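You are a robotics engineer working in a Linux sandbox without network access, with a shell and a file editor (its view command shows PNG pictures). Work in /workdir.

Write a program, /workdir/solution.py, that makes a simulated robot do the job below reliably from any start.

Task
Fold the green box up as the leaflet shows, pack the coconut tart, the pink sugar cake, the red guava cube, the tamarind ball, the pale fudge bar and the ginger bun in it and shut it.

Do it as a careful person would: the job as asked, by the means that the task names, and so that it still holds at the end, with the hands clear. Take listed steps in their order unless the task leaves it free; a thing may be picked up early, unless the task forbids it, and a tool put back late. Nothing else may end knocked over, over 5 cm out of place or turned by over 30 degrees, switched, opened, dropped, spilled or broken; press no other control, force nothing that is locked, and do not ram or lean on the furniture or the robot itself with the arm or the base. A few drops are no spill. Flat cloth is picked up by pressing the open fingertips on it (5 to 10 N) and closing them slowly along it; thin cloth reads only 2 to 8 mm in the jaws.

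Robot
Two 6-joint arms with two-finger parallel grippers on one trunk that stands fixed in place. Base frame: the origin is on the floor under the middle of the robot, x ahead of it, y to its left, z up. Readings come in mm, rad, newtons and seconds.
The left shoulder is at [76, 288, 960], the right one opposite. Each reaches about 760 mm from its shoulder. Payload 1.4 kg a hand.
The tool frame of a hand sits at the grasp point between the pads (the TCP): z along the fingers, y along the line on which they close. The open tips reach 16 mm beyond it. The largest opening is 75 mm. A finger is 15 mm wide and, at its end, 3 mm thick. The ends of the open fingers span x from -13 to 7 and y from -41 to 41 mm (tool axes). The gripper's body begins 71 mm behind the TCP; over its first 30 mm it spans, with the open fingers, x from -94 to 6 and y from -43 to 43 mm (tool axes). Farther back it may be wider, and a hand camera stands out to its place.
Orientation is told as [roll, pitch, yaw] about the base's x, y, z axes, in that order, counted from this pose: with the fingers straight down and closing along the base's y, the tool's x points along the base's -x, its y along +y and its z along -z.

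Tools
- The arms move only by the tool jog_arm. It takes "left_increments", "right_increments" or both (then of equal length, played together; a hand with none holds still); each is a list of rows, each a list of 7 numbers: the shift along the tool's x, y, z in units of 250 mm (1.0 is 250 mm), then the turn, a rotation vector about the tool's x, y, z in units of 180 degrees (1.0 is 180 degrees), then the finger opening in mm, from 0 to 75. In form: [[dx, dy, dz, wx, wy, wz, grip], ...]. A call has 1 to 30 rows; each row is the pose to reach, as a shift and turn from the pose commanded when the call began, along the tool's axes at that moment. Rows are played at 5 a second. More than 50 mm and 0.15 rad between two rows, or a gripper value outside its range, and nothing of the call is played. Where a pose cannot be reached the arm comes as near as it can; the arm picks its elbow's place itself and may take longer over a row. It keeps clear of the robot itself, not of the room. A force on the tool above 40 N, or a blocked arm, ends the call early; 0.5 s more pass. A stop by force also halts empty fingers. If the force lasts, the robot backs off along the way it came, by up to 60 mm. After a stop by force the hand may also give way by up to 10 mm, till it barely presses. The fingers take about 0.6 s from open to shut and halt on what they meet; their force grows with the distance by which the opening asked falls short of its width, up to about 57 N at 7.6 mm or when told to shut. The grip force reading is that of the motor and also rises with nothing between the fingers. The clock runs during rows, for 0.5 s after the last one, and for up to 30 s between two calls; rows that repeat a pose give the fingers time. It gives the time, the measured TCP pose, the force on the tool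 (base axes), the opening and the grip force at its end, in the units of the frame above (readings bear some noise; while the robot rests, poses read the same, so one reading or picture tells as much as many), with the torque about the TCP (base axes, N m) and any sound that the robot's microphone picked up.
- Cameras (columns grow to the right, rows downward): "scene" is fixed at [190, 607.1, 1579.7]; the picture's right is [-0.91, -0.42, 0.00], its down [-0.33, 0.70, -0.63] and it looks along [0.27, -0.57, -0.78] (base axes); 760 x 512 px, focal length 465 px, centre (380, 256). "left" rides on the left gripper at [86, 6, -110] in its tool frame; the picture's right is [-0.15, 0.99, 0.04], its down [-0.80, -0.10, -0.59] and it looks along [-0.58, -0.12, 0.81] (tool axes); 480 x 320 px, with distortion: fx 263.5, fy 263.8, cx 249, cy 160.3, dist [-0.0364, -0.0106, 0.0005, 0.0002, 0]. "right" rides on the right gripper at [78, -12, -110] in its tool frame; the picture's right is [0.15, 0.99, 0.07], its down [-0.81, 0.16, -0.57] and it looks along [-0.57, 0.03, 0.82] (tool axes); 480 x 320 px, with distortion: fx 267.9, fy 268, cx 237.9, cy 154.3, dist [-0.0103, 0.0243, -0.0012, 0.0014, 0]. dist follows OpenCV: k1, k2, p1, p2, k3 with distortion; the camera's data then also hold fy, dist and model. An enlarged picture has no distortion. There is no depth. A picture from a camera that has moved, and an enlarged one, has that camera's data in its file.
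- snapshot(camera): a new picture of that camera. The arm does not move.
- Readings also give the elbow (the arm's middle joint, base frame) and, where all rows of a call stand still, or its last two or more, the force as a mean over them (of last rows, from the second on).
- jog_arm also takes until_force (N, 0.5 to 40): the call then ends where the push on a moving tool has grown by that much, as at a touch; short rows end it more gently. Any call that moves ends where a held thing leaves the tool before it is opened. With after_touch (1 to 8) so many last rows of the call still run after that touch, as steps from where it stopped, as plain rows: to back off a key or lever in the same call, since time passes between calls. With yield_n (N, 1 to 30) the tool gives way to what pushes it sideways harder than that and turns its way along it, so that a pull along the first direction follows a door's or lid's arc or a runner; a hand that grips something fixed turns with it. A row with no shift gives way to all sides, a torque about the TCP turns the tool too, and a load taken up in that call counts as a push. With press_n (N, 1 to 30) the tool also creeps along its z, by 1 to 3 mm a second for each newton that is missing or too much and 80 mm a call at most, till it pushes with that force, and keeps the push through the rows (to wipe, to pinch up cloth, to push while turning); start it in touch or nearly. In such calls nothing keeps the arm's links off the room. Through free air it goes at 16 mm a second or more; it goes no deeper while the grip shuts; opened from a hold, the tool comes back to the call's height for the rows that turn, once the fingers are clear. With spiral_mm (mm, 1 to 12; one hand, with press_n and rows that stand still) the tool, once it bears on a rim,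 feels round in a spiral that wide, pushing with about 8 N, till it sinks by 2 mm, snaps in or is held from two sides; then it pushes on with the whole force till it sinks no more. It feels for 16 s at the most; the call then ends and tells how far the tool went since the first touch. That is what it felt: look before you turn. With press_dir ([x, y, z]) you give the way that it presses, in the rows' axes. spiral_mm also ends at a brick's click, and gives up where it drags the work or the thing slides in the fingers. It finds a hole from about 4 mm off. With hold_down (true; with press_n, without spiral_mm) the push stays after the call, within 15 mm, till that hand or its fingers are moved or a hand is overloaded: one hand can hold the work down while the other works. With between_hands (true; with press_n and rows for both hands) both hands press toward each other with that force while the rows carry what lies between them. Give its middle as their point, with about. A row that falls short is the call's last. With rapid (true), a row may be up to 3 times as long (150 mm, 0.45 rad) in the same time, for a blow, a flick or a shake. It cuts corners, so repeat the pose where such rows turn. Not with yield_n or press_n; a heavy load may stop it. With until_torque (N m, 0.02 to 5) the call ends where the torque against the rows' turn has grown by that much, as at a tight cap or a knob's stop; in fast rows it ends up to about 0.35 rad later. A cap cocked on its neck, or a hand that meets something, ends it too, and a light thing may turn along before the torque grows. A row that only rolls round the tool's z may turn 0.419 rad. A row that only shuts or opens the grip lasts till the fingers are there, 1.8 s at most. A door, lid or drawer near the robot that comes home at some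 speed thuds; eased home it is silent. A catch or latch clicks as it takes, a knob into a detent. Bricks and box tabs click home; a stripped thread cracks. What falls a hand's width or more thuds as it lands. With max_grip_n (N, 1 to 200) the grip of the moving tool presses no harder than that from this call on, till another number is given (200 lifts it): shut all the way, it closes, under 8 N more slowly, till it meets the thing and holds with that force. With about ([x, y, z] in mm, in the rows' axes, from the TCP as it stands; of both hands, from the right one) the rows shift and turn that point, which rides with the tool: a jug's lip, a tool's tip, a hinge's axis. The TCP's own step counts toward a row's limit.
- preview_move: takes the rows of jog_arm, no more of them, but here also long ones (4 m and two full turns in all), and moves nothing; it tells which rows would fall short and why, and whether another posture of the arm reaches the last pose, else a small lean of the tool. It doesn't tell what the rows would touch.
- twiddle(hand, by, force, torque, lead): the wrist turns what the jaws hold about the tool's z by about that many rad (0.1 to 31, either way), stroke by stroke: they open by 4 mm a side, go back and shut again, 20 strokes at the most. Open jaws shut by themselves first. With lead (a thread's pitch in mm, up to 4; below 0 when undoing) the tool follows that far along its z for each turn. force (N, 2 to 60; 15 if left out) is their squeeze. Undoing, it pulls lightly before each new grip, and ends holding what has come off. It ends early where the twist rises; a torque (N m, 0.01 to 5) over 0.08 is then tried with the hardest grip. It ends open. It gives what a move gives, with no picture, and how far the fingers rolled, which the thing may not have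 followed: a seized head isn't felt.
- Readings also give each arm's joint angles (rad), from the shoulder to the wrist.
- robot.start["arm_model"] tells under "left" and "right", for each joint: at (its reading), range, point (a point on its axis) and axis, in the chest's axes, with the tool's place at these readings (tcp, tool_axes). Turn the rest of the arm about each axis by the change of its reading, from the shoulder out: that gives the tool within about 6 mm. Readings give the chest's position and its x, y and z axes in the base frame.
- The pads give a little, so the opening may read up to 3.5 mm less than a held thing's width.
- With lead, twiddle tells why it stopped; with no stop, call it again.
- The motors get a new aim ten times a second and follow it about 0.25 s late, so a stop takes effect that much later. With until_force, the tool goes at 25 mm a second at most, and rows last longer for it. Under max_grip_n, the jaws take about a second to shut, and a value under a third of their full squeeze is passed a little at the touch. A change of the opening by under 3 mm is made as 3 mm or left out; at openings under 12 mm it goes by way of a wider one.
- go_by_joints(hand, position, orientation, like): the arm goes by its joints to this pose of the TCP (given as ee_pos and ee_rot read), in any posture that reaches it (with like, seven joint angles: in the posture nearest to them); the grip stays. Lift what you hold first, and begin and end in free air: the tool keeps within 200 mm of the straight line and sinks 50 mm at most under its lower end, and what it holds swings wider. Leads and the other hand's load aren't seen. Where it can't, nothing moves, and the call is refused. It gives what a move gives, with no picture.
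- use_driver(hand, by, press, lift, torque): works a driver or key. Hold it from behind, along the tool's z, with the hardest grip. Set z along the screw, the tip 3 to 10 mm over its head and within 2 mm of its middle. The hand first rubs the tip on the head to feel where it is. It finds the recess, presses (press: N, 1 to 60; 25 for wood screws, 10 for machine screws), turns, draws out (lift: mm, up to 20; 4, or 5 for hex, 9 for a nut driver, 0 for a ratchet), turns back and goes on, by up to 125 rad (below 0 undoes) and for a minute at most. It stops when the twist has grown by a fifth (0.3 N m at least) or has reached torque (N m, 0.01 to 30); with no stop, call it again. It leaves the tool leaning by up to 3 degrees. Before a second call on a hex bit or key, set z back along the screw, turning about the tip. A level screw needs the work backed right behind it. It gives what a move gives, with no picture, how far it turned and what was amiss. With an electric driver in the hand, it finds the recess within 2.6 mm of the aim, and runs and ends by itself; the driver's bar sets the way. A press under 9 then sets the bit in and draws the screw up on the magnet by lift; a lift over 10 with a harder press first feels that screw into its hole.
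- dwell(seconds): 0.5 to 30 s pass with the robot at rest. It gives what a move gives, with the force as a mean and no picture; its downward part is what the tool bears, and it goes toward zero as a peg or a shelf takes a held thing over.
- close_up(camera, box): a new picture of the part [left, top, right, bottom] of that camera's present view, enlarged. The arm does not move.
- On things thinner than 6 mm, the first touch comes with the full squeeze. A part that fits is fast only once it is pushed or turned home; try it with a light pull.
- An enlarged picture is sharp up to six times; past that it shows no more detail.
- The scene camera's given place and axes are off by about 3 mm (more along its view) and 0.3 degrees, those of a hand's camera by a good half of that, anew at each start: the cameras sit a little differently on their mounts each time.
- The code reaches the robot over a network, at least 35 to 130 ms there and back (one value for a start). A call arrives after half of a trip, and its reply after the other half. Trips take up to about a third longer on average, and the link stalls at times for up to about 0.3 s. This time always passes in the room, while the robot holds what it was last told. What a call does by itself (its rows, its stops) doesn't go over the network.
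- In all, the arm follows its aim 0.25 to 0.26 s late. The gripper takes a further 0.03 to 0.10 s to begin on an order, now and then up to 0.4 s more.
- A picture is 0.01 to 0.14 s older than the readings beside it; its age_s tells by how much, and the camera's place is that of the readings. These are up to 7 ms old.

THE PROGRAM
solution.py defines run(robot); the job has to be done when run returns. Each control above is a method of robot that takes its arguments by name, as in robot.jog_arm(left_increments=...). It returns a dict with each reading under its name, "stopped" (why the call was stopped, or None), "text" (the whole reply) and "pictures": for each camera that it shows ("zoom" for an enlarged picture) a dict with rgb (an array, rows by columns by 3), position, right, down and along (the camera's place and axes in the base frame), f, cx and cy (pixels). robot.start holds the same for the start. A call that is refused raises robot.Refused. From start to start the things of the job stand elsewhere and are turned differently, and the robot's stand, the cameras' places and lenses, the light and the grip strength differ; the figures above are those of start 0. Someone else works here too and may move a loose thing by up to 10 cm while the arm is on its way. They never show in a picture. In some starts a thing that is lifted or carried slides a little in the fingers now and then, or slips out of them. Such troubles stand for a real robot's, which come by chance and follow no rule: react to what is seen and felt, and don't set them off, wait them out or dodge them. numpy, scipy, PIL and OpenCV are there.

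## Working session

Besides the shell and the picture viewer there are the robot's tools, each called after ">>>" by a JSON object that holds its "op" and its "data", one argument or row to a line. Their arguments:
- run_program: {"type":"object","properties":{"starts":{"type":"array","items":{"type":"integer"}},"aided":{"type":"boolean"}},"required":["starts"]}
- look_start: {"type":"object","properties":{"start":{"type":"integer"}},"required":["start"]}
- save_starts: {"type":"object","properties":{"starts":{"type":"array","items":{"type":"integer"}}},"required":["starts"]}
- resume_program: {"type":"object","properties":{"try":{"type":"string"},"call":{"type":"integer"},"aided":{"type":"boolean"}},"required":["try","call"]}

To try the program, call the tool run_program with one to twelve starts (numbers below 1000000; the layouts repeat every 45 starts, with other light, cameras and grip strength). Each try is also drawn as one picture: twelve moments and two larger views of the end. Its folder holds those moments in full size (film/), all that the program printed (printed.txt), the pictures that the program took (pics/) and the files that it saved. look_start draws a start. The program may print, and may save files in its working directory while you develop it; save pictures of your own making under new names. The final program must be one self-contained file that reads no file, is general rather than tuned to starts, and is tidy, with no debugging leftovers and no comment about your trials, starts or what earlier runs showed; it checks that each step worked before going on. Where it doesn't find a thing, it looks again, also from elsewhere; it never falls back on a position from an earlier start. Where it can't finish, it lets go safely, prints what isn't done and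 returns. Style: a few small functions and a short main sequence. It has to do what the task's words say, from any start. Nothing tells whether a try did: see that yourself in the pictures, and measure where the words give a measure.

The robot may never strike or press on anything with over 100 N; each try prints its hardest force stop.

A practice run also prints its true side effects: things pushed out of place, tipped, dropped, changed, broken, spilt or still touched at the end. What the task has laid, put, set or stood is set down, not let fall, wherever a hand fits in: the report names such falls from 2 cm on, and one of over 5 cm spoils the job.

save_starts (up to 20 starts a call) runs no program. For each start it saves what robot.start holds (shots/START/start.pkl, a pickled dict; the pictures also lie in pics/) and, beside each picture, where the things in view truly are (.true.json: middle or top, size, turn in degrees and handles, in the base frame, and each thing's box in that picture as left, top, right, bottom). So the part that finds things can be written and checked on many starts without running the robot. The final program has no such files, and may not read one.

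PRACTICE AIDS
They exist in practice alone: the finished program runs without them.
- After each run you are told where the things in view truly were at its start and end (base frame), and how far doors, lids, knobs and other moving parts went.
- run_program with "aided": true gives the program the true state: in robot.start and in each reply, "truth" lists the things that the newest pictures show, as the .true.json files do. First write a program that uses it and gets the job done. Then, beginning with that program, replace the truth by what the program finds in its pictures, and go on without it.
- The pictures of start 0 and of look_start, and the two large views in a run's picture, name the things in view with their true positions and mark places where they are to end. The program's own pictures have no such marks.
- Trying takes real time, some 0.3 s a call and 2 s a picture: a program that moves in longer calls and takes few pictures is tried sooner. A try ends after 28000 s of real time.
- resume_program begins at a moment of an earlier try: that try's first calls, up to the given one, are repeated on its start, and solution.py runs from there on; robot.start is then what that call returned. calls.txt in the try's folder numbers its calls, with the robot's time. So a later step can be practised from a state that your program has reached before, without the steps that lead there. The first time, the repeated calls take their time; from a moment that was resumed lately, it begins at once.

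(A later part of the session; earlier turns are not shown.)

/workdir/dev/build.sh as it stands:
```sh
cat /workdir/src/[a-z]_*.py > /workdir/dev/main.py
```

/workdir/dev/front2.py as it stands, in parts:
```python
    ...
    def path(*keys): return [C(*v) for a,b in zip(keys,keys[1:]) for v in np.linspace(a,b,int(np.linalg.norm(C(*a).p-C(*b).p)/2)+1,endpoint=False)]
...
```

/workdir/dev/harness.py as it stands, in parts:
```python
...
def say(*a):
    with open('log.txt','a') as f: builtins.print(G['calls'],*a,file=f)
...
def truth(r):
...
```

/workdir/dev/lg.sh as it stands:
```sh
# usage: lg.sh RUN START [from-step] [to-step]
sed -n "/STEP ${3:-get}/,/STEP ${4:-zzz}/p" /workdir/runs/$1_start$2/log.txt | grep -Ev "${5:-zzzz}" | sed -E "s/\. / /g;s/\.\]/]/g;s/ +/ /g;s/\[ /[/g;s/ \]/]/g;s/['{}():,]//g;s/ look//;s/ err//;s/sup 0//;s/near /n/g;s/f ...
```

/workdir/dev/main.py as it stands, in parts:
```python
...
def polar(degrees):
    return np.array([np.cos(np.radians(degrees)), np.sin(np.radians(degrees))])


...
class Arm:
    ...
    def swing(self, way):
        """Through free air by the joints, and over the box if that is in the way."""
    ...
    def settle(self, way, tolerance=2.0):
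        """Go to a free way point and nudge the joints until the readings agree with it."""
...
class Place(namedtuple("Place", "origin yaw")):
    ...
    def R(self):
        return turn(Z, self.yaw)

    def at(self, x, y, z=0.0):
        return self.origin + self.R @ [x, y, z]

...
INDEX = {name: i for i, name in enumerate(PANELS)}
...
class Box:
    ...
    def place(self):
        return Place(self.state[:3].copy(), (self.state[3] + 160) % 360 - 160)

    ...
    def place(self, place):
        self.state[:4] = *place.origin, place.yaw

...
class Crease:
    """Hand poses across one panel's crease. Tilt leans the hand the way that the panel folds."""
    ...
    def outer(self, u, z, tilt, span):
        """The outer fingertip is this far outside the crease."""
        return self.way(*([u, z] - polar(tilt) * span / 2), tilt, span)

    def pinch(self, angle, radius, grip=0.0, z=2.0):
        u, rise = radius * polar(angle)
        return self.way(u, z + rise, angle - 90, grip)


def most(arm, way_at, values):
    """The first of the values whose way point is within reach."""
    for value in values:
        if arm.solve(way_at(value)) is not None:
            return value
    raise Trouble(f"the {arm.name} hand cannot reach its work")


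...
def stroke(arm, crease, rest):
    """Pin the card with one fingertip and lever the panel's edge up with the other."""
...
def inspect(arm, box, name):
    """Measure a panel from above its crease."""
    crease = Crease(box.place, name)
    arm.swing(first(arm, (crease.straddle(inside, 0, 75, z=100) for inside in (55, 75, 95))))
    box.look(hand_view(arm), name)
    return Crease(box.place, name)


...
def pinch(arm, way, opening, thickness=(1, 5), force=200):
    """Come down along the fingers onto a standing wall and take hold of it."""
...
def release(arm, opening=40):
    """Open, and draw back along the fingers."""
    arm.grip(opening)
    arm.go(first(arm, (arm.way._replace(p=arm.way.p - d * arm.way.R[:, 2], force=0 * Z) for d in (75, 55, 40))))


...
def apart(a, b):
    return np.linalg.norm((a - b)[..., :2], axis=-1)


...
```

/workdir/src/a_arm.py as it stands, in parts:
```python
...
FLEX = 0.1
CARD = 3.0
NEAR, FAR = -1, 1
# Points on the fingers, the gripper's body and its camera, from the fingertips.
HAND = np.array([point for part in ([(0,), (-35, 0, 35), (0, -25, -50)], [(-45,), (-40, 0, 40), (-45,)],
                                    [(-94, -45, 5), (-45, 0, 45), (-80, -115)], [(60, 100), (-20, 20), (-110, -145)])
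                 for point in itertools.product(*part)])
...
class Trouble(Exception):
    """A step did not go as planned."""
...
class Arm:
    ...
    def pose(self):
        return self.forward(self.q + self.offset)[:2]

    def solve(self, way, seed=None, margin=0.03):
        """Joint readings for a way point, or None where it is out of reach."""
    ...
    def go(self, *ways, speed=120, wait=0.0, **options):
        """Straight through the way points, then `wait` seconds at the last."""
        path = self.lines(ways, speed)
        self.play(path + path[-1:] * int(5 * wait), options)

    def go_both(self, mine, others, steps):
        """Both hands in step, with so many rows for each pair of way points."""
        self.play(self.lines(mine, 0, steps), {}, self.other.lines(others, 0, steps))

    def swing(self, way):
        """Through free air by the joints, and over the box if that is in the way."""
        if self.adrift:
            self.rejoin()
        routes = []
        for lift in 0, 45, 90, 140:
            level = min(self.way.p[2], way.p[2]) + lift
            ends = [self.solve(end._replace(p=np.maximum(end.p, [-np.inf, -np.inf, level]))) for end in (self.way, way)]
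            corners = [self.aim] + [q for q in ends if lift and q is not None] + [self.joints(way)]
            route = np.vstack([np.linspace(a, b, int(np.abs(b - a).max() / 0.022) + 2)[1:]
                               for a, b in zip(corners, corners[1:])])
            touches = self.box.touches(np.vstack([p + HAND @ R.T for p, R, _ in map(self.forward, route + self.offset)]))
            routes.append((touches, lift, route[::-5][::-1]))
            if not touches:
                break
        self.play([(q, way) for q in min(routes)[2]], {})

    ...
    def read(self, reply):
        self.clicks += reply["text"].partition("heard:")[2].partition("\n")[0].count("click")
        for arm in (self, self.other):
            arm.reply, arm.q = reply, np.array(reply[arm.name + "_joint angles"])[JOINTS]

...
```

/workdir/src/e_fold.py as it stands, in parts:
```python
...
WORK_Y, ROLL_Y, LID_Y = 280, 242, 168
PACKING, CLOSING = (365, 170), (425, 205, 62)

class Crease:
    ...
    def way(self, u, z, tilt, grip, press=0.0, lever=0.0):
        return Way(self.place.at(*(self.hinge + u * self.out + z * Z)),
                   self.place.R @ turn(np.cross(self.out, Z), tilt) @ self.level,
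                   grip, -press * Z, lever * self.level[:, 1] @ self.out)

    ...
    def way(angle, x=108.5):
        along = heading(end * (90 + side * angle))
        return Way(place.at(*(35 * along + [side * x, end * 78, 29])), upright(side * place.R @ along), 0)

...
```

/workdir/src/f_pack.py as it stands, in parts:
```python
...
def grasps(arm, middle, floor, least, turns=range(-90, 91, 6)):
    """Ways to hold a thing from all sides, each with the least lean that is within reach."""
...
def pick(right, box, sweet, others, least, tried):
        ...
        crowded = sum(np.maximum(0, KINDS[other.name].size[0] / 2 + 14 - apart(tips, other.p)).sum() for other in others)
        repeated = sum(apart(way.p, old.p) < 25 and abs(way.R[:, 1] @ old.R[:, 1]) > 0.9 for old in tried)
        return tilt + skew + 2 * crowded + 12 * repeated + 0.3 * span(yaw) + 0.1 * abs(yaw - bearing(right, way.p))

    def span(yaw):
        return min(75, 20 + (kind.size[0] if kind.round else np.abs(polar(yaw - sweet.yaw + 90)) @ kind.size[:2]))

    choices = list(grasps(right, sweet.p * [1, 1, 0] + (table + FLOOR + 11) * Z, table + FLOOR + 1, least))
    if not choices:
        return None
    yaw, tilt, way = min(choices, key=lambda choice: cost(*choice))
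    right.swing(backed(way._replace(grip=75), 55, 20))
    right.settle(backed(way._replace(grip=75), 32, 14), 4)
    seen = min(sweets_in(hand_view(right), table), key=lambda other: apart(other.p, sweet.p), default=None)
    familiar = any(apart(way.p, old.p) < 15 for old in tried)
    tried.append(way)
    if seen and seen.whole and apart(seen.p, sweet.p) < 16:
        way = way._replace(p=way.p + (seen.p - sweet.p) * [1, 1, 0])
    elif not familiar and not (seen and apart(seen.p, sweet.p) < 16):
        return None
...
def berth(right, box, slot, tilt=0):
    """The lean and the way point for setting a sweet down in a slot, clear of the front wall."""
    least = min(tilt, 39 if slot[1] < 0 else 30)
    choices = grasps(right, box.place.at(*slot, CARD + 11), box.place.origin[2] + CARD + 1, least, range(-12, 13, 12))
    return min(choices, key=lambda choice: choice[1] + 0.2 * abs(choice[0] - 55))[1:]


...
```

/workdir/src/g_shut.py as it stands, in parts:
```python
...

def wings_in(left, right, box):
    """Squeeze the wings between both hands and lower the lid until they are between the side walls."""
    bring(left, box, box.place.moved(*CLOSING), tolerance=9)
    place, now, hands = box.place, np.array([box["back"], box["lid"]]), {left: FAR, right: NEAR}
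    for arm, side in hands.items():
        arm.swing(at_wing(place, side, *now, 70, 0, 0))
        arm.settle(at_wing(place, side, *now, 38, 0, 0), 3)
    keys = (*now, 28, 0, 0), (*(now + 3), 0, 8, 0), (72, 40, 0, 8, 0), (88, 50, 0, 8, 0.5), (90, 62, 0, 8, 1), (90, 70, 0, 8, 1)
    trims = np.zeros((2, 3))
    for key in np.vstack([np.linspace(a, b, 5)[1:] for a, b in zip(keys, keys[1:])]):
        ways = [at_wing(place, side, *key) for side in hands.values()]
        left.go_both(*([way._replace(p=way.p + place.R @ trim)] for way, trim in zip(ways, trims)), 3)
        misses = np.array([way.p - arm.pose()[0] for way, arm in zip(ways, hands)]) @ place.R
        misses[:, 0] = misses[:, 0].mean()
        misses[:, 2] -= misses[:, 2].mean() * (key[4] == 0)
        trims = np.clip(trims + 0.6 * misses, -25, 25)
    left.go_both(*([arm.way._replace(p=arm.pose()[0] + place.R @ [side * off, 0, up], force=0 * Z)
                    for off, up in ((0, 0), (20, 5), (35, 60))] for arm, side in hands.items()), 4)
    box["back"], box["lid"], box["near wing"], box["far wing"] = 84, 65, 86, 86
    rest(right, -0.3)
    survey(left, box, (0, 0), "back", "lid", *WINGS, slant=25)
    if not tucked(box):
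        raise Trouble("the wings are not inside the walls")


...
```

```bash
cd /workdir && python3 - <<'E'
import re
def sub(f,a,b):
    s=open(f).read();assert s.count(a)==1,(f,a,s.count(a));open(f,'w').write(s.replace(a,b))
sub('src/e_fold.py','(425, 205, 62)','(420, 205, 66)')
sub('src/a_arm.py','''            touches = self.box.touches(np.vstack([p + HAND @ R.T for p, R, _ in map(self.forward, route + self.offset)]))
''','''            swept = np.vstack([p + HAND @ R.T for p, R, _ in map(self.forward, route + self.offset)])
            touches = self.box.touches(swept) + (swept[:, ::2] < TRUNK).all(1).sum()
''')
sub('src/a_arm.py','''CARD = 3.0
''','''TRUNK = 175, 865  # its front and its top
CARD = 3.0
''')
sub('src/g_shut.py','''        left.go_both(*([way._replace(p=way.p + place.R @ trim)] for way, trim in zip(ways, trims)), 3)
''','''        left.go_both(*([shifted(arm, way, place.R @ trim)] for arm, way, trim in zip(hands, ways, trims)), 3)
''')
sub('src/g_shut.py','''    left.go_both(*([arm.way._replace(p=arm.pose()[0] + place.R @ [side * off, 0, up], force=0 * Z)
                    for off, up in ((0, 0), (20, 5), (35, 60))] for arm, side in hands.items()), 4)
''','''    left.go_both(*([shifted(arm, arm.way._replace(force=0 * Z), place.R @ [side * off, 0, up])
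                    for off, up in ((0, 0), (18, 5), (22, 60))] for arm, side in hands.items()), 4)
''')
sub('src/g_shut.py','''def wings_in(''','''def shifted(arm, way, step):
    """The way point, moved by as much of the step as the arm can reach."""
    ways = (way._replace(p=way.p + share * step) for share in (1, 0.7, 0.4))
    return next((moved for moved in ways if arm.solve(moved, margin=0.04) is not None), way)


def wings_in(''')
sub('src/f_pack.py','''    return min(choices, key=lambda choice: choice[1] + 0.2 * abs(choice[0] - 55))[1:]
''','''    if not choices:
        raise Trouble("the right hand cannot reach into the box")
    return min(choices, key=lambda choice: choice[1] + 0.2 * abs(choice[0] - 55))[1:]
''')
sub('src/f_pack.py','''    choices = grasps(right, box.place.at(*slot, CARD + 11), box.place.origin[2] + CARD + 1, least, range(-12, 13, 12))
''','''    choices = list(grasps(right, box.place.at(*slot, CARD + 11), box.place.origin[2] + CARD + 1, least, (-12, 0, 12)))
''')
E
cat > dev/ed.py <<'E'
def sub(f,a,b):
    import glob
    f,=glob.glob('/workdir/src/'+f+'_*.py') or [f]
    s=open(f).read();assert s.count(a)==1,(f,a,s.count(a));open(f,'w').write(s.replace(a,b))
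E
cat > dev/full.py <<'E'
import sys
sys.path.insert(0,'/workdir/dev')
import harness,main
def run(robot): harness.go(robot,fix=True,tries=2)
E
sh dev/build.sh; cp dev/full.py solution.py; time python3 dev/dry2.py 3
```

```text
get_bearings 45 {'plate': (26, 'get_bearings:639')}
sides_up 97 {'z': (24, 'sides_up:823>fold_up:756'), 'plate': (21, 'fold_up:749>catch:719')}
ears_in 46 {'z': (29, 'ears_in:883>hold_down:853'), 'hands': (33, 'ears_in:886>ear_in:871')}
front_wall_up 22 {}
front_wall_over 35 {'hands': (43, 'front_wall_over:1017>roll_over:990')}
back_wall_up 12 {}
wings_up 90 {}
flap_in 52 {'z': (34, 'flap_in:1071>fold_up:756')}
set_down 11 {}
pack 111 {'plate': (25, 'transfer:1265>put:1256')}
lid_over 9 {}
shut 164 {'plate': (18, 'shut:1397>wings_in:1368')}
real	0m11.253s
user	0m11.392s
sys	0m0.136s
```

>>> {"op": "run_program", "data": {
  "starts": [3,8],
  "aided": true
}}

```text
start 3: the program ran to its end; ended at 442 s after 213 calls; force stops 2, the hardest at 58 N; side effects: none; picture: runs/119_start3/film.png
truly, at the start (base frame, mm): green box middle [376.0, 155.0, 751.0], turned 4.0 degrees; coconut tart middle [526.0, -44.0, 764.0], turned 29.0 degrees; green box inside top [376.0, 157.0, 752.0], turned 4.0 degrees; pink sugar cake middle [627.0, -163.0, 764.0], turned 77.0 degrees; red guava cube middle [493.0, -156.0, 766.0], turned 115.0 degrees; tamarind ball middle [541.0, -110.0, 767.0], turned 178.0 degrees; pale fudge bar middle [462.0, -115.0, 764.0], turned 30.0 degrees; ginger bun middle [564.0, -185.0, 764.0], turned 91.0 degrees; green box left side middle [248.0, 146.0, 751.0], turned to 0.0 degrees (shut 90.0, open 0.0); green box left front ear middle [256.0, 41.0, 751.0], turned to 0.0 degrees (shut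 90.0, open 0.0); green box front wall middle [383.0, 52.0, 751.0], turned to -0.0 degrees (shut 90.0, open 0.0); green box wall top middle [385.0, 27.0, 751.0], turned to -0.0 degrees (shut 90.0, open 0.0); green box left back ear middle [241.0, 248.0, 751.0], turned to 0.0 degrees (shut 90.0, open 0.0); green box inner wall middle [387.0, 3.0, 751.0], turned to 0.0 degrees (shut 90.0, open 0.0); green box back wall middle [368.0, 258.0, 751.0], turned to -0.0 degrees (shut 90.0, open 0.0); baking tray middle [535.0, -133.0, 753.0], turned 42.0 degrees
truly, at the end (base frame, mm): green box middle [401.0, 274.0, 751.0], turned 5.0 degrees; coconut tart middle [526.0, -44.0, 764.0], turned 29.0 degrees; green box inside top [401.0, 276.0, 753.0], turned 5.0 degrees; pink sugar cake middle [627.0, -163.0, 764.0], turned 77.0 degrees; red guava cube middle [493.0, -156.0, 766.0], turned 115.0 degrees; tamarind ball middle [541.0, -110.0, 767.0], turned 178.0 degrees; pale fudge bar middle [462.0, -115.0, 764.0], turned 30.0 degrees; ginger bun middle [564.0, -185.0, 764.0], turned 91.0 degrees; green box left side middle [274.0, 263.0, 757.0], turned to 15.6 degrees (shut 90.0, open 0.0); green box front wall middle [410.0, 171.0, 751.0], turned to 0.0 degrees (shut 90.0, open 0.0); green box back wall middle [392.0, 377.0, 751.0], turned to 0.0 degrees (shut 90.0, open 0.0); green box wall top middle [412.0, 146.0, 751.0], turned to -0.0 degrees (shut 90.0, open 0.0); green box left front ear middle [284.0, 158.0, 757.0], turned to 0.0 degrees (shut 90.0, open 0.0); green box left back ear middle [265.0, 365.0, 757.0], turned to 0.0 degrees (shut 90.0, open 0.0); green box inner wall middle [414.0, 122.0, 751.0], turned to -0.0 degrees (shut 90.0, open 0.0); green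 box right side middle [529.0, 285.0, 751.0], turned to 0.0 degrees (shut 90.0, open 0.0)
truly, parts that move: green box left side turns from 90 (shut) to 0 (open) degrees: 0 at the start, 0 to 37.2 on the way, 15.6 at the end; green box left front ear turns from 90 (shut) to 0 (open) degrees: 0 at the start, 0 to 0 on the way, 0 at the end; green box front wall turns from 90 (shut) to 0 (open) degrees: -0 at the start, -0 to 0.1 on the way, 0 at the end; green box wall top turns from 90 (shut) to 0 (open) degrees: -0 at the start, -0 to -0 on the way, -0 at the end; green box left back ear turns from 90 (shut) to 0 (open) degrees: 0 at the start, 0 to 0 on the way, 0 at the end; green box inner wall turns from 90 (shut) to 0 (open) degrees: 0 at the start, 0 to 0 on the way, -0 at the end; green box back wall turns from 90 (shut) to 0 (open) degrees: -0 at the start, -0 to -0 on the way, 0 at the end; green box right side turns from 90 (shut) to 0 (open) degrees: 0 at the start, 0 to 0 on the way, 0 at the end
FAILED sides_up

start 8: the program ran to its end; ended at 1195 s after 548 calls; force stops 0; side effects: sweet box is still touched; picture: runs/119_start8/film.png
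truly, at the start (base frame, mm): green box middle [430.0, 141.0, 749.0], turned -12.0 degrees; coconut tart middle [546.0, -231.0, 761.0], turned -2.0 degrees; green box inside top [430.0, 143.0, 750.0], turned -12.0 degrees; pink sugar cake middle [673.0, -105.0, 763.0], turned -110.0 degrees; red guava cube middle [628.0, -146.0, 764.0], turned -73.0 degrees; tamarind ball middle [654.0, -203.0, 765.0], turned 122.0 degrees; pale fudge bar middle [600.0, -297.0, 763.0], turned 15.0 degrees; ginger bun middle [712.0, -173.0, 763.0], turned -160.0 degrees; green box left front ear middle [283.0, 64.0, 749.0], turned to 0.0 degrees (shut 90.0, open 0.0); green box left side middle [304.0, 168.0, 749.0], turned to 0.0 degrees (shut 90.0, open 0.0); green box wall top middle [403.0, 16.0, 749.0], turned to -0.0 degrees (shut 90.0, open 0.0); green box front wall middle [408.0, 40.0, 749.0], turned to -0.0 degrees (shut 90.0, open 0.0); green box inner wall middle [398.0, -8.0, 749.0], turned to 0.0 degrees (shut 90.0, open 0.0); green box left back ear middle [326.0, 268.0, 749.0], turned to 0.0 degrees (shut 90.0, open 0.0); green box back wall middle [451.0, 242.0, 749.0], turned to -0.0 degrees (shut 90.0, open 0.0); green box right front ear middle [533.0, 12.0, 749.0], turned to 0.0 degrees (shut 90.0, open 0.0)
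truly, at the end (base frame, mm): green box middle [379.0, 186.0, 809.0], turned -3.0 degrees; coconut tart middle [546.0, -231.0, 761.0], turned -2.0 degrees; green box inside top [379.0, 188.0, 809.0], turned -3.0 degrees; pink sugar cake middle [673.0, -105.0, 763.0], turned -110.0 degrees; red guava cube middle [628.0, -146.0, 764.0], turned -73.0 degrees; tamarind ball middle [654.0, -203.0, 765.0], turned 122.0 degrees; pale fudge bar middle [600.0, -297.0, 763.0], turned 15.0 degrees; ginger bun middle [712.0, -173.0, 763.0], turned -160.0 degrees; green box inner wall middle [377.0, 151.0, 879.0], turned to 98.6 degrees (shut 90.0, open 0.0); green box front wall middle [377.0, 145.0, 883.0], turned to 89.4 degrees (shut 90.0, open 0.0); green box wall top middle [378.0, 164.0, 896.0], turned to 80.3 degrees (shut 90.0, open 0.0); green box left side middle [272.0, 206.0, 824.0], turned to 88.6 degrees (shut 90.0, open 0.0); green box right side middle [486.0, 196.0, 824.0], turned to 90.2 degrees (shut 90.0, open 0.0); green box left back ear middle [299.0, 260.0, 766.0], turned to 87.6 degrees (shut 90.0, open 0.0); green box back wall middle [382.0, 263.0, 749.0], turned to 46.2 degrees (shut 90.0, open 0.0); green box right back ear middle [464.0, 252.0, 765.0], turned to 86.5 degrees (shut 90.0, open 0.0)
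truly, parts that move: green box left front ear turns from 90 (shut) to 0 (open) degrees: 0 at the start, -1.3 to 148.2 on the way, 89.5 at the end; green box left side turns from 90 (shut) to 0 (open) degrees: 0 at the start, 0 to 135.1 on the way, 88.6 at the end; green box wall top turns from 90 (shut) to 0 (open) degrees: -0 at the start, -0.1 to 97.2 on the way, 80.3 at the end; green box front wall turns from 90 (shut) to 0 (open) degrees: -0 at the start, -1.9 to 90.9 on the way, 89.4 at the end; green box inner wall turns from 90 (shut) to 0 (open) degrees: 0 at the start, 0 to 109.5 on the way, 98.6 at the end; green box left back ear turns from 90 (shut) to 0 (open) degrees: 0 at the start, -1.3 to 149.4 on the way, 87.6 at the end; green box back wall turns from 90 (shut) to 0 (open) degrees: -0 at the start, -0.8 to 79.4 on the way, 46.2 at the end; green box right front ear turns from 90 (shut) to 0 (open) degrees: 0 at the start, -45.3 to 150.1 on the way, 89.6 at the end
FAILED flap_in
```

```bash
cd /workdir && sh dev/lg.sh 119 3; sh dev/lg.sh 119 8
```

```text
0 STEP get_bearings t 0.0|37 cal right [-6 8 3 40 -16 -5] [11.6 2.7 -0.5] frame [1.2 2.6 0]|80 cal left [-10 -1 -2 -44 -23 26] [-9.5 5.3 -0.3] frame [1.2 2.6 0]|82 STEP sides_up t 189.3|84 [377 157 5] [0 -0.7 0.5] .73 nside 0 0 fside 1 0 |91 [387 248 3] [2.9 0.7 -0.1] .80  |98 [395 265 3] [2.1 -0.2 0.3] .78  |105 [399 274 3] [0.8 -0.2 0.4] .77  |107 [399 274 4] [0.3 -0.7 0.5] .72 nside -1 0 |119 [397 274 3] [1.6 0.5 0.5] .68 nside 7 7 |129 [394 273 3] [1.3 -0.2 0.5] .69 nside 12 12 |140 [393 273 4] [1.6 0.8 0.5] .69 nside 15 15 |149 [394 274 4] [-0.7 0.1 -0.1] .69 nside 18 18 |152 catch w 21.6 e [0 0 0]|152 !! sides_up stopped in row 5 left hand the force on the tool passed its limit at 56 N |161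 [395 274 4] [-0 0.6 0] .79  |163 [396 274 4] [0.3 0.6 0.1] .78 nside 18 16 fside 0 0 |170 [400 276 4] [1.9 0.6 -0] .79  |172 [398 275 4] [-0 -0.7 -0.1] .68 nside 17 16 |181 [398 276 4] [-0.1 0.7 0.3] .68 nside 18 18 |190 [399 277 5] [0.1 1 0.7] .69 nside 19 19 |199 [400 277 5] [-0.6 0.9 -0.1] .67 nside 20 20 |203 catch w 21.6 e [0 0 0]|203 !! sides_up stopped in row 6 left hand the force on the tool passed its limit at 58 N |213 [402 279 5] [-0.3 2 0.2] .77 nside 20 16 |
0 STEP get_bearings t 0.0|39 cal right [3 7 -3 -26 16 4] [-1 2.5 4.5] frame [4.9 1.8 0]|81 cal left [-4 -7 3 -45 1 -20] [-6.3 0.3 1.5] frame [4.9 1.8 0]|83 STEP sides_up t 189.5|85 [432 143 349] [-2.7 0.4 0.6] .81 nside 0 0 fside 1 0 |87 [433 142 348] [-1.5 -0.5 0.4] .78 nside 0 0 |97 [435 144 348] [2.8 1.4 0.2] .81 nside 7 6 |107 [433 146 348] [3.6 2 0.4] .77 nside 12 12 |116 [433 146 348] [4.2 2.4 0.5] .81 nside 17 16 |125 [434 146 349] [3.8 1.9 0.7] .76 nside 18 18 |131 catch w 2.0 e [9 -3 7]|141 [384 280 0] [0.3 0.6 0.3] .70 nside 78 77 |145 catch w 2.0 e [2 0 0]|156 [383 283 1] [0.1 1.8 0.5] .78 nside 81 81 |158 [384 283 1] [1.1 2.5 0.8] .78 fside 1 1 |169 [386 282 1] [0.8 1.7 0.7] .86 fside 6 7 |180 [388 282 1] [1.2 0.9 -0.4] .86 fside 11 10 |190 [391 282 1] [1.8 0.8 -0.2] .86 fside 14 13 |200 [392 282 1] [0.9 0.8 -0] .86 fside 15 15 |210 [395 282 1] [1.1 1.2 0.2] .85 fside 18 17 |217 catch w 3.7 e [4 -1 5]|228 [397 282 -1] [-0.3 2 0] .82 fside 83 83 |232 catch w 2.0 e [3 -1 4]|243 [395 281 -1] [0.2 2.4 0.1] .77 fside 89 88 ffront ear 0 -23 fback ear 0 -24 |243 FIXED|243 STEP ears_in t 546.6|251 pinch w 2.0 e [6 -1 1]|261 pinch w 2.0 e [3 -1 0]|271 [394 280 -1] [-0.6 1.7 -0.4] .80 nfront ear 88 88 nback ear 89 89 |280 pinch w 2.0 e [-1 2 2]|290 pinch w 2.0 e [-0 -2 -1]|300 [391 277 -1] [-3.3 -0.5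 0] .82 ffront ear 88 88 fback ear 86 86 |300 STEP front_wall_up t 691.9|306 pinch w 2.0 e [2 1 2]|319 follow w 0.0 e [0 -0 0] f [0 4 0]|328 [383 247 -0] [1.1 2.3 -0.4] .77 front 33 33 |328 STEP front_wall_over t 739.4|334 pinch w 2.0 e [1 1 1]|355 follow w 39.4 e [-0 -4 -5] f [1 4 -5]|367 heard click click|375 [382 166 -0] [-3.9 -4.6 -0.4] .91 front 96 89 top 80 80 inner 98 99 nside 81 89 fside 90 90 |375 STEP back_wall_up t 823.0|379 pinch w 8.8 e [0 -1 1]|389 [389 170 -1] [-2.4 1.3 0.3] .81 base 43 45 front 95 89 nside 80 89 |389 STEP wings_up t 853.8|391 [390 171 -1] [-1.9 0.8 -0] .79 front 95 89 nside 80 89 fwing -1 0 |402 [392 172 -1] [-1.3 2.3 0.1] .76 front 95 89 nside 80 89 fwing 9 9 |413 [394 173 -1] [-0.6 2.3 0.6] .80 front 95 89 nside 80 89 fwing 15 16 |423 [396 175 -2] [1 2.8 0.4] .80 front 95 89 nside 80 89 fwing 19 20 |430 catch w 2.7 e [1 1 2]|440 [422 170 1] [1.8 -0.5 0.8] .78 front 95 89 nside 80 89 fwing 52 52 |442 [420 172 1] [0.1 0.7 0.5] .83 front 95 89 nside 80 89 nwing 0 1 |451 [419 171 0] [3.3 -0.7 0.1] .80 front 95 89 nside 80 89 nwing 9 11 |460 [418 172 0] [5.1 0.1 0] .84 front 95 89 nside 80 89 nwing 18 19 |469 [415 172 -0] [3 0.6 -0.1] .85 front 95 89 nside 80 89 nwing 24 24 |476 catch w 3.1 e [6 1 5]|486 [393 174 -1] [-2.1 -0.4 0.3] .82 front 95 89 nside 80 89 nwing 51 51 |486 STEP flap_in t 1066.7|488 [394 176 -0] [-0.2 1.3 0.9] .81 front 95 89 flap 1 0 nside 80 89 |498 [394 178 -1] [-0.9 0.5 0.4] .76 front 95 89 flap 9 8 nside 80 89 |507 [393 179 -1] [-1.3 -0.3 0.2] .82 front 95 89 flap 14 14 nside 80 89 |516 [393 182 -1] [-1.6 0.8 0.1] .84 front 95 89 flap 20 19 nside 80 89 |521 catch w 7.5 e [-3 -1 -2]|521 !! flap_in the fingers missed the panel|527 [388 176 -1] [-1.1 5.6 0.8] .83 front 95 89 nside 80 89 ffront ear 86 90 |529 [388 173 -1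] [-0.4 3.4 0.8] .82 front 95 89 flap 21 20 nside 80 89 ffront ear 86 90 |538 [388 173 -2] [-0.6 2.5 -0] .82 front 95 89 flap 23 23 nside 80 89 ffront ear 86 90 |542 catch w 7.5 e [-4 -3 -0]|542 !! flap_in the fingers missed the panel|548 [382 167 -2] [-0.5 5.4 0.8] .86 front 95 89 nside 80 89 ffront ear 86 90 |
```

```bash
cd /workdir && sed -n '148,153p;198,204p' runs/119_start3/calls.txt | cut -c1-400; sed -n '517,523p' runs/119_start8/calls.txt | cut -c1-300; ls runs/119_start3/ runs/119_start3/pics | head -80 | tr '\n' ' '; cat dev/mont.py
```

```text
148 323.8 s jog_arm
149 323.8 s snapshot
150 325.9 s jog_arm
151 327.5 s jog_arm
152 329.1 s jog_arm
153 329.8 s go_by_joints
198 421.6 s jog_arm
199 421.7 s snapshot
200 423.8 s jog_arm
201 425.5 s jog_arm
202 426.5 s jog_arm
203 428.1 s jog_arm
204 428.8 s go_by_joints
517 1141.8 s jog_arm
518 1143.4 s jog_arm
519 1144.4 s jog_arm
520 1146.3 s jog_arm
521 1147.9 s jog_arm
522 1148.8 s jog_arm
523 1150.2 s jog_arm
runs/119_start3/: at105.pkl at107.pkl at119.pkl at129.pkl at140.pkl at149.pkl at161.pkl at163.pkl at170.pkl at172.pkl at181.pkl at190.pkl at199.pkl at213.pkl at84.pkl at91.pkl at98.pkl calls.txt film film.png get_bearings.pkl log.txt looks.pkl pics printed.txt sides_up.pkl solution.py  runs/119_start3/pics: 000_left.json 000_left.png 000_right.json 000_right.png 000_scene.json 000_scene.png 004_scene.json 004_scene.png 010_right.json 010_right.png 013_right.json 013_right.png 016_right.json 016_right.png 018_right.json 018_right.png 021_right.json 021_right.png 023_right.json 023_right.png 026_right.json 026_right.png 028_right.json 028_right.png 031_right.json 031_right.png 033_right.json 033_right.png 036_right.json 036_right.png 038_right.json 038_right.png 041_right.json 041_right.png 043_right.json 043_right.png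 046_right.json 046_right.png 048_right.json 048_right.png 053_left.json 053_left.png 057_left.json 057_left.png 060_left.json 060_left.png 062_left.json 062_left.png 066_left.json 066_left.png #!/usr/bin/env python3
# usage: mont.py run cols width [glob filter] [from:to]
import sys,glob,cv2,numpy as np
run=sys.argv[1];cols=int(sys.argv[2]);w=int(sys.argv[3]);pat=sys.argv[4] if len(sys.argv)>4 else '*'
d=sorted(glob.glob('/workdir/runs/*'),key=lambda p:int(p.split('/')[-1].split('_')[0]))[-1] if run=='last' else glob.glob('/workdir/runs/%03d_*'%int(run))[0]
fs=[f for f in sorted(glob.glob(d+'/pics/*'+pat+'*.png')) if '/000_' not in f] if '/' not in pat else sorted(glob.glob(d+'/'+pat))
if len(sys.argv)>5:
    a=sys.argv[5]
    fs=eval('fs['+a+']') if ':' in a else [fs[int(i)] for i in a.split(',')]
h=int(w*512/760);ims=[]
for f in fs:
    im=cv2.imread(f);im=(255*(im/255.)**.7).astype(np.uint8)
    im=cv2.resize(im,(w,h),interpolation=cv2.INTER_AREA);cv2.putText(im,f.split('/')[-1][:-4],(3,14),0,.5,(0,0,255),1);ims.append(im)
while len(ims)%cols: ims.append(ims[0]*0)
cv2.imwrite('/tmp/m.png',np.vstack([np.hstack(ims[i:i+cols]) for i in range(0,len(ims),cols)]))
print(d,len(fs))
```

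```bash
cd /workdir && python3 - <<'E'
import cv2,numpy as np
a=cv2.imread('runs/119_start3/pics/199_left.png');b=cv2.imread('runs/119_start8/pics/538_left.png')
cv2.imwrite('/tmp/m.png',np.hstack([a,b]))
E
sh dev/lg.sh 116 3 sides ears
```

```text
[ WARN:0@0.011] global loadsave.cpp:275 findDecoder imread_('runs/119_start3/pics/199_left.png'): can't open/read file: check file path/integrity
[ WARN:0@0.011] global loadsave.cpp:275 findDecoder imread_('runs/119_start8/pics/538_left.png'): can't open/read file: check file path/integrity
Traceback (most recent call last):
  File "<stdin>", line 3, in <module>
cv2.error: OpenCV(4.12.0) :-1: error: (-5:Bad argument) in function 'imwrite'
> Overload resolution failed:
>  - img data type = object is not supported
>  - Expected Ptr<cv::UMat> for argument 'img'
```

View /tmp/m.png

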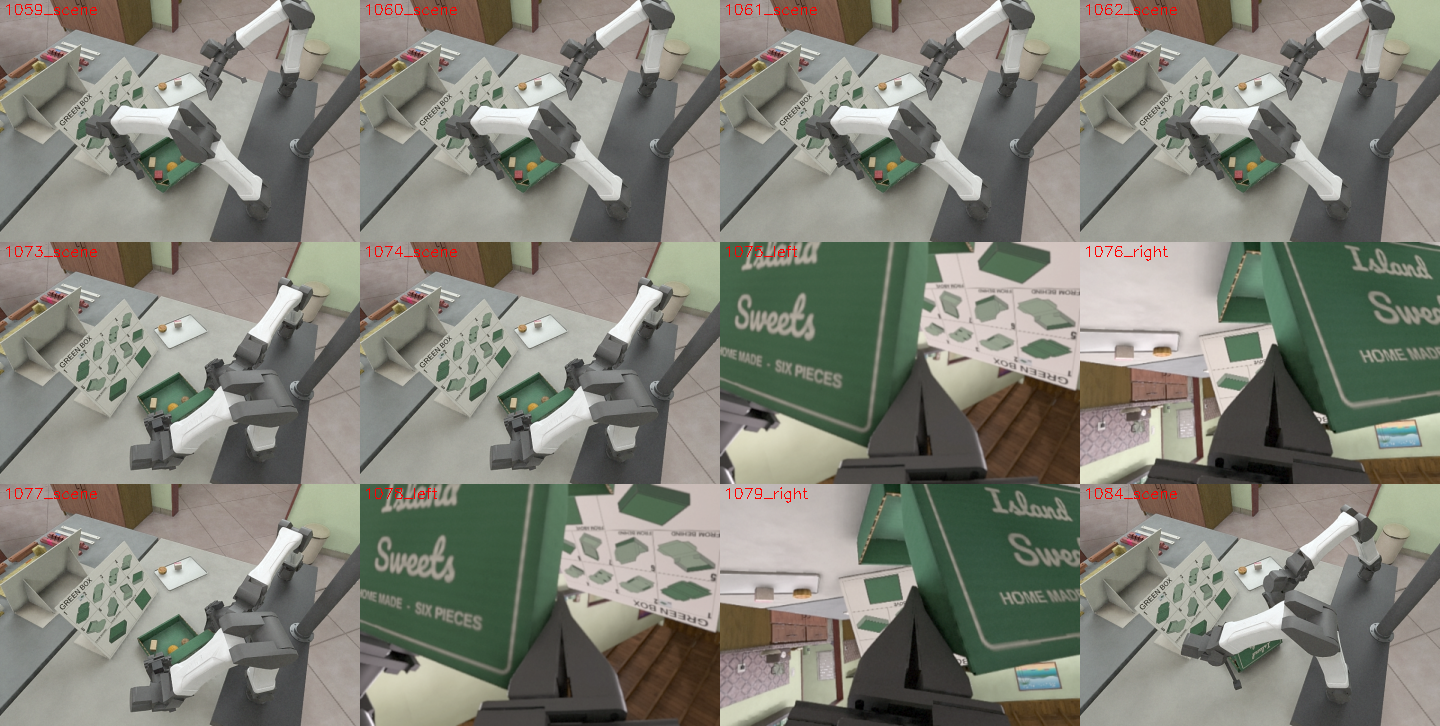

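```bash
cd /workdir && ls runs/119_start3/pics | tail -12 | tr '\n' ' '; ls runs/119_start8/pics | tail -12 | tr '\n' ' '; python3 - <<'E'
import cv2,numpy as np,glob
a=cv2.imread(sorted(glob.glob('runs/119_start3/pics/*left.png'))[-2]);b=cv2.imread(sorted(glob.glob('runs/119_start8/pics/*left.png'))[-2])
cv2.imwrite('/tmp/m.png',np.hstack([a,b]))
E
for r in runs/1[01]*_start*; do echo $r $(grep -h "catch" $r/log.txt | sed -E 's/ +/ /g;s/\.( |\])/\1/g;s/ f .*//;s/catch w//' | tr '\n' '|'); done | grep '|'
```

```text
203_left.json 203_left.png 205_left.json 205_left.png 215_left.json 215_left.png 226_left.json 226_left.png 236_left.json 236_left.png 250_left.json 250_left.png 561_left.json 561_left.png 570_left.json 570_left.png 582_left.json 582_left.png 584_left.json 584_left.png 593_left.json 593_left.png 603_left.json 603_left.png runs/102_start11 128 2.3 e [ 9 -11 11]|226 4.2 e [-4 -0 4]|
runs/102_start16 168 3.2 e [-3 -3 12]|265 2.2 e [-9 1 9]|
runs/102_start2 170 2.1 e [9 3 8]|269 2.1 e [-2 -0 10]|
runs/102_start7 142 2.4 e [-6 5 14]|240 2.2 e [17 -3 10]|
runs/109_start14 127 2.3 e [16 3 12]|198 0.0 e [ 0 1 -6]|246 2.3 e [-6 -2 15]|265 2.0 e [-3 0 2]|
runs/109_start3 152 2.1 e [15 -5 10]|167 2.1 e [ 8 -1 4]|257 0.0 e [ -9 3 -10]|303 0.0 e [-7 1 1]|
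runs/111_start14 127 4.1 e [17 1 12]|143 2.0 e [ 2 -0 1]|214 0.0 e [ 2 -0 -1]|257 6.4 e [ 1 -0 2]|
runs/111_start3 147 2.5 e [13 -5 9]|162 2.1 e [ 3 -0 3]|230 3.9 e [1 0 4]|248 2.8 e [ 1 -1 5]|
runs/116_start3 502 2.3 e [ 0 -1 2]|554 2.5 e [6 4 9]|601 6.2 e [-4 -1 -0]|
runs/119_start3 152 21.6 e [0 0 0]|203 21.6 e [0 0 0]|
runs/119_start8 131 2.0 e [ 9 -3 7]|145 2.0 e [2 0 0]|217 3.7 e [ 4 -1 5]|232 2.0 e [ 3 -1 4]|430 2.7 e [1 1 2]|476 3.1 e [6 1 5]|521 7.5 e [-3 -1 -2]|542 7.5 e [-4 -3 -0]|grep: runs/100_start0/log.txt: No such file or directory
grep: runs/100_start11/log.txt: No such file or directory
grep: runs/100_start14/log.txt: No such file or directory
grep: runs/100_start2/log.txt: No such file or directory
grep: runs/110_start14/log.txt: No such file or directory
grep: runs/110_start3/log.txt: No such file or directory
```

View /tmp/m.png

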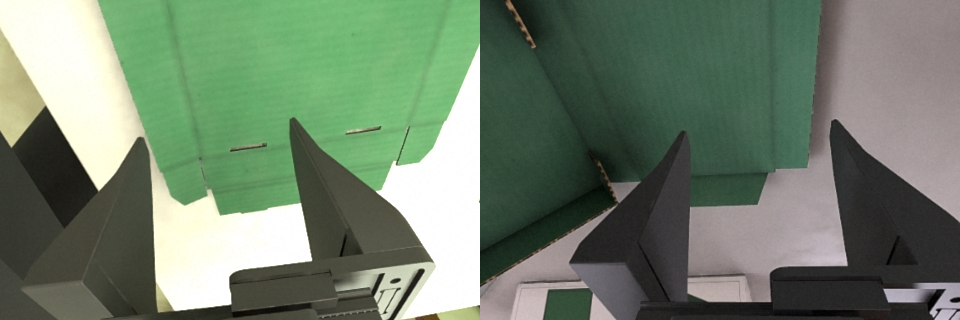

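```bash
cd /workdir && cat > solution.py <<'E'
import sys
sys.path.insert(0,'/workdir/dev')
import harness,main
from main import *
from harness import say,truth
def test(L,R,box):
    name='flap' if box['base']>20 else 'near side'
    c=Crease(box.place,name);P=box.place;I=lambda v:' '.join('%.0f'%x for x in v)
    def note(tag):
        r=L.reply;t=truth(L.robot.snapshot(camera='left'));p=P.R.T@(L.pose()[0]-P.origin)-c.hinge
        say(tag,'uz',I([p@c.out,p[2]]),'w',L.width,'F',I(r['left_force']),'a',I([t[4+INDEX[name]]]),'d',I(t[:2]-P.origin[:2]),'dq',I(1000*(L.command-L.q)))
    arm,crease,rest=L,c,box[name]
    edge, top = crease.width * polar(rest)
    tilt = most(arm, lambda t: crease.outer(edge + 20, 4, t - 3, 50), range(int(np.clip(rest - 60, -25, 0)), 10, 3))
    z=0
    low, held = crease.outer(max(edge - 7, 7), z, tilt, 13), crease.pinch(90 + tilt, crease.width - top + z - 4)
    arm.swing(crease.outer(edge + 20, top + 35, tilt, 55))
    arm.settle(crease.outer(edge + 16, z + 8, tilt, 55));note(tilt);say(I(L.q*100))
    press=-9*Z
    try:
      for w in(crease.outer(edge + 8, z, tilt, 48), crease.outer(max(edge - 2, 14), z, tilt, 32)._replace(force=press),crease.outer(max(edge - 4, 14), z + 2, tilt, 22)._replace(force=press),low._replace(force=.7*press),low._replace(force=.7*press,grip=0),low._replace(grip=0),low._replace(p=(low.p+held.p)/2,grip=0),held,crease.pinch(90+tilt,crease.width-top)):
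        arm.go(w,speed=35,max_grip_n=200);note('')
    except Trouble as e: note(e)
def run(robot): harness.go(robot,'x',at=149 if robot.start['t']<500 else 516,steps=[test],fix=True,tries=1)
E
```

```text
(no output)
```

>>> {"op": "resume_program", "data": {
  "try": "119_start3",
  "call": 149,
  "aided": true
}}

```text
start 3: the program ran to its end; ended at 331 s after 9 calls; force stops 1, the hardest at 43 N; side effects: the hand isn't clear of sweet box; picture: runs/120_start3/film.png
truly, at the start (base frame, mm): green box middle [376.0, 155.0, 751.0], turned 4.0 degrees; coconut tart middle [526.0, -44.0, 764.0], turned 29.0 degrees; green box inside top [376.0, 157.0, 752.0], turned 4.0 degrees; pink sugar cake middle [627.0, -163.0, 764.0], turned 77.0 degrees; red guava cube middle [493.0, -156.0, 766.0], turned 115.0 degrees; tamarind ball middle [541.0, -110.0, 767.0], turned 178.0 degrees; pale fudge bar middle [462.0, -115.0, 764.0], turned 30.0 degrees; ginger bun middle [564.0, -185.0, 764.0], turned 91.0 degrees; green box left side middle [248.0, 146.0, 751.0], turned to 0.0 degrees (shut 90.0, open 0.0); green box left front ear middle [256.0, 41.0, 751.0], turned to 0.0 degrees (shut 90.0, open 0.0); green box front wall middle [383.0, 52.0, 751.0], turned to -0.0 degrees (shut 90.0, open 0.0); green box wall top middle [385.0, 27.0, 751.0], turned to -0.0 degrees (shut 90.0, open 0.0); green box left back ear middle [241.0, 248.0, 751.0], turned to 0.0 degrees (shut 90.0, open 0.0); green box inner wall middle [387.0, 3.0, 751.0], turned to 0.0 degrees (shut 90.0, open 0.0); green box back wall middle [368.0, 258.0, 751.0], turned to -0.0 degrees (shut 90.0, open 0.0); baking tray middle [535.0, -133.0, 753.0], turned 42.0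 degrees
truly, at the end (base frame, mm): green box middle [393.0, 271.0, 751.0], turned 4.0 degrees; coconut tart middle [526.0, -44.0, 764.0], turned 29.0 degrees; green box inside top [393.0, 272.0, 753.0], turned 4.0 degrees; pink sugar cake middle [627.0, -163.0, 764.0], turned 77.0 degrees; red guava cube middle [493.0, -156.0, 766.0], turned 115.0 degrees; tamarind ball middle [541.0, -110.0, 767.0], turned 178.0 degrees; pale fudge bar middle [462.0, -115.0, 764.0], turned 30.0 degrees; ginger bun middle [564.0, -185.0, 764.0], turned 91.0 degrees; green box left side middle [266.0, 262.0, 758.0], turned to 17.6 degrees (shut 90.0, open 0.0); green box left back ear middle [259.0, 365.0, 757.0], turned to 0.0 degrees (shut 90.0, open 0.0); green box left front ear middle [273.0, 157.0, 758.0], turned to 0.0 degrees (shut 90.0, open 0.0); green box back wall middle [386.0, 374.0, 751.0], turned to -0.0 degrees (shut 90.0, open 0.0); green box left lid wing middle [261.0, 466.0, 751.0], turned to 0.1 degrees (shut 90.0, open 0.0); green box front wall middle [399.0, 168.0, 751.0], turned to 0.0 degrees (shut 90.0, open 0.0); green box wall top middle [401.0, 143.0, 751.0], turned to -0.0 degrees (shut 90.0, open 0.0); green box inner wall middle [403.0, 118.0, 751.0], turned to -0.0 degrees (shut 90.0, open 0.0)
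truly, parts that move: green box left side turns from 90 (shut) to 0 (open) degrees: 0 at the start, 0 to 34.8 on the way, 17.6 at the end; green box left front ear turns from 90 (shut) to 0 (open) degrees: 0 at the start, 0 to 0 on the way, 0 at the end; green box front wall turns from 90 (shut) to 0 (open) degrees: -0 at the start, -0 to 0.1 on the way, 0 at the end; green box wall top turns from 90 (shut) to 0 (open) degrees: -0 at the start, -0 to -0 on the way, -0 at the end; green box left back ear turns from 90 (shut) to 0 (open) degrees: 0 at the start, 0 to 0 on the way, 0 at the end; green box inner wall turns from 90 (shut) to 0 (open) degrees: 0 at the start, 0 to 0 on the way, -0 at the end; green box back wall turns from 90 (shut) to 0 (open) degrees: -0 at the start, -0 to -0 on the way, -0 at the end; green box right side turns from 90 (shut) to 0 (open) degrees: 0 at the start, 0 to 0 on the way, 0 at the end
```

```bash
cd /workdir && cat runs/120_start3/log.txt
```

```text
0 /workdir/runs/119_start3/at149.pkl 2.400000000000034
149 resumed 0.007000000000000006
149 STEP test t 323.8 real 0
154 -22 uz 31 18 w 55.0 F 1 -3 4 a 18 d 1 -0 dq -1 12 10 -9 9 -4
154 48 -6 292 0 178 -110
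156  uz 32 8 w 47.6 F -11 -2 17 a 18 d 1 -0 dq -10 18 -14 -52 -13 -17
158 stopped in row 2 (left hand): the force on the tool passed its limit at 43 N (the readings are from after the stop); the commanded pose is now the measured one uz 30 7 w 39.3 F 0 0 -1 a 18 d 1 -0 dq 0 0 0 0 0 0
158 END real 7
```

```bash
cd /workdir && python3 - <<'E'
s=open('solution.py').read()
s=s.replace('''def test(L,R,box):
    name='flap' if box['base']>20 else 'near side'
''','''def test(L,R,box):
    for name in 'near side','flap','far wing','far side':
        crease = inspect(L, box, name)
        for strokes in range(9):
            if box[name] > 17.5 - 0.5 * strokes: break
            stroke(L, crease, box[name]);box[name] += 0.3 * (28 - box[name]);crease = inspect(L, box, name)
        say(name);one(L,R,box,name);release(L,55);box[name]=35;inspect(L,box,name)
def one(L,R,box,name):
''').replace("press=-9*Z","press=-np.interp(apart(low.p,L.points[0]),[220,340],[0,9])*Z").replace(",'dq',I(1000*(L.command-L.q))","").replace(";say(I(L.q*100))","")
open('solution.py','w').write(s)
E
```

```text
(no output)
```

>>> {"op": "resume_program", "data": {
  "try": "119_start3",
  "call": 149,
  "aided": true
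}}

```text
start 3: the program ran to its end; ended at 457 s after 103 calls; force stops 0; side effects: none; picture: runs/121_start3/film.png
truly, at the start (base frame, mm): green box middle [376.0, 155.0, 751.0], turned 4.0 degrees; coconut tart middle [526.0, -44.0, 764.0], turned 29.0 degrees; green box inside top [376.0, 157.0, 752.0], turned 4.0 degrees; pink sugar cake middle [627.0, -163.0, 764.0], turned 77.0 degrees; red guava cube middle [493.0, -156.0, 766.0], turned 115.0 degrees; tamarind ball middle [541.0, -110.0, 767.0], turned 178.0 degrees; pale fudge bar middle [462.0, -115.0, 764.0], turned 30.0 degrees; ginger bun middle [564.0, -185.0, 764.0], turned 91.0 degrees; green box left side middle [248.0, 146.0, 751.0], turned to 0.0 degrees (shut 90.0, open 0.0); green box left front ear middle [256.0, 41.0, 751.0], turned to 0.0 degrees (shut 90.0, open 0.0); green box front wall middle [383.0, 52.0, 751.0], turned to -0.0 degrees (shut 90.0, open 0.0); green box wall top middle [385.0, 27.0, 751.0], turned to -0.0 degrees (shut 90.0, open 0.0); green box left back ear middle [241.0, 248.0, 751.0], turned to 0.0 degrees (shut 90.0, open 0.0); green box inner wall middle [387.0, 3.0, 751.0], turned to 0.0 degrees (shut 90.0, open 0.0); green box back wall middle [368.0, 258.0, 751.0], turned to -0.0 degrees (shut 90.0, open 0.0); baking tray middle [535.0, -133.0, 753.0], turned 42.0 degrees
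truly, at the end (base frame, mm): green box middle [414.0, 265.0, 751.0], turned 5.0 degrees; coconut tart middle [526.0, -44.0, 764.0], turned 29.0 degrees; green box inside top [414.0, 266.0, 753.0], turned 5.0 degrees; pink sugar cake middle [627.0, -163.0, 764.0], turned 77.0 degrees; red guava cube middle [493.0, -156.0, 766.0], turned 115.0 degrees; tamarind ball middle [541.0, -110.0, 767.0], turned 178.0 degrees; pale fudge bar middle [462.0, -115.0, 764.0], turned 30.0 degrees; ginger bun middle [564.0, -185.0, 764.0], turned 91.0 degrees; green box left side middle [289.0, 254.0, 762.0], turned to 29.2 degrees (shut 90.0, open 0.0); green box front wall middle [423.0, 162.0, 751.0], turned to 0.0 degrees (shut 90.0, open 0.0); green box back wall middle [405.0, 368.0, 751.0], turned to 0.0 degrees (shut 90.0, open 0.0); green box wall top middle [425.0, 137.0, 751.0], turned to -0.0 degrees (shut 90.0, open 0.0); green box left front ear middle [298.0, 149.0, 761.0], turned to -0.0 degrees (shut 90.0, open 0.0); green box left back ear middle [281.0, 356.0, 761.0], turned to 0.0 degrees (shut 90.0, open 0.0); green box inner wall middle [427.0, 113.0, 751.0], turned to -0.0 degrees (shut 90.0, open 0.0); green box right side middle [542.0, 275.0, 751.0], turned to 0.8 degrees (shut 90.0, open 0.0)
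truly, parts that move: green box left side turns from 90 (shut) to 0 (open) degrees: 0 at the start, 0 to 60.3 on the way, 29.2 at the end; green box left front ear turns from 90 (shut) to 0 (open) degrees: 0 at the start, 0 to 0 on the way, -0 at the end; green box front wall turns from 90 (shut) to 0 (open) degrees: -0 at the start, -0 to 0.1 on the way, 0 at the end; green box wall top turns from 90 (shut) to 0 (open) degrees: -0 at the start, -0 to -0 on the way, -0 at the end; green box left back ear turns from 90 (shut) to 0 (open) degrees: 0 at the start, 0 to 0 on the way, 0 at the end; green box inner wall turns from 90 (shut) to 0 (open) degrees: 0 at the start, 0 to 0 on the way, -0 at the end; green box back wall turns from 90 (shut) to 0 (open) degrees: -0 at the start, -0.1 to 0.7 on the way, 0 at the end; green box left lid wing turns from 90 (shut) to 0 (open) degrees: 0.1 at the start, 0.1 to 0.1 on the way, 0.1 at the end
FAILED test
```

```bash
cd /workdir && grep -v look runs/121_start3/log.txt | cut -d' ' -f2-
```

```text
/workdir/runs/119_start3/at149.pkl 2.400000000000034
resumed 0.007000000000000006
STEP test t 323.8 real 0
near side
-25 uz 30 20 w 55.0 F 0 -1 2 a 18 d 1 -0
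 uz 31 10 w 47.6 F -7 -4 15 a 18 d 1 -0
 uz 26 7 w 32.2 F -12 -2 16 a 18 d 1 -0
 uz 28 5 w 22.3 F 4 -1 -1 a 18 d 1 -0
 uz 21 7 w 12.7 F 3 2 6 a 21 d 9 2
 uz 15 12 w 9.0 F -1 1 12 a 28 d 13 3
 uz 15 12 w 9.0 F -1 0 12 a 28 d 13 3
 uz 0 28 w 2.3 F -2 -0 0 a 59 d 16 -3
 uz 0 32 w 2.1 F -2 -1 -3 a 60 d 14 -3
 uz 3 34 w 2.1 F 3 -1 -2 a 60 d 11 -3
flap
-19 uz 23 18 w 54.5 F -7 -5 2 a 20 d 2 0
 uz 20 12 w 48.3 F 0 0 2 a 20 d 2 0
 uz 21 6 w 32.0 F 2 3 14 a 20 d 2 0
 uz 24 5 w 21.9 F -5 -5 12 a 20 d 2 0
 uz 25 8 w 14.3 F -2 -1 10 a 26 d 2 0
 uz 21 18 w 5.5 F 0 0 16 a 51 d 2 0
 uz 15 25 w 2.1 F 5 5 5 a 67 d 2 1
 uz 11 25 w 2.1 F 7 8 4 a 69 d 2 0
 uz 7 26 w 2.1 F 6 9 2 a 70 d 1 -3
 uz 7 26 w 2.1 F -5 -3 2 a 70 d 1 -3
!! test: the left hand cannot reach [503. 489. 785.]
!! release: the left hand cannot reach its work
```

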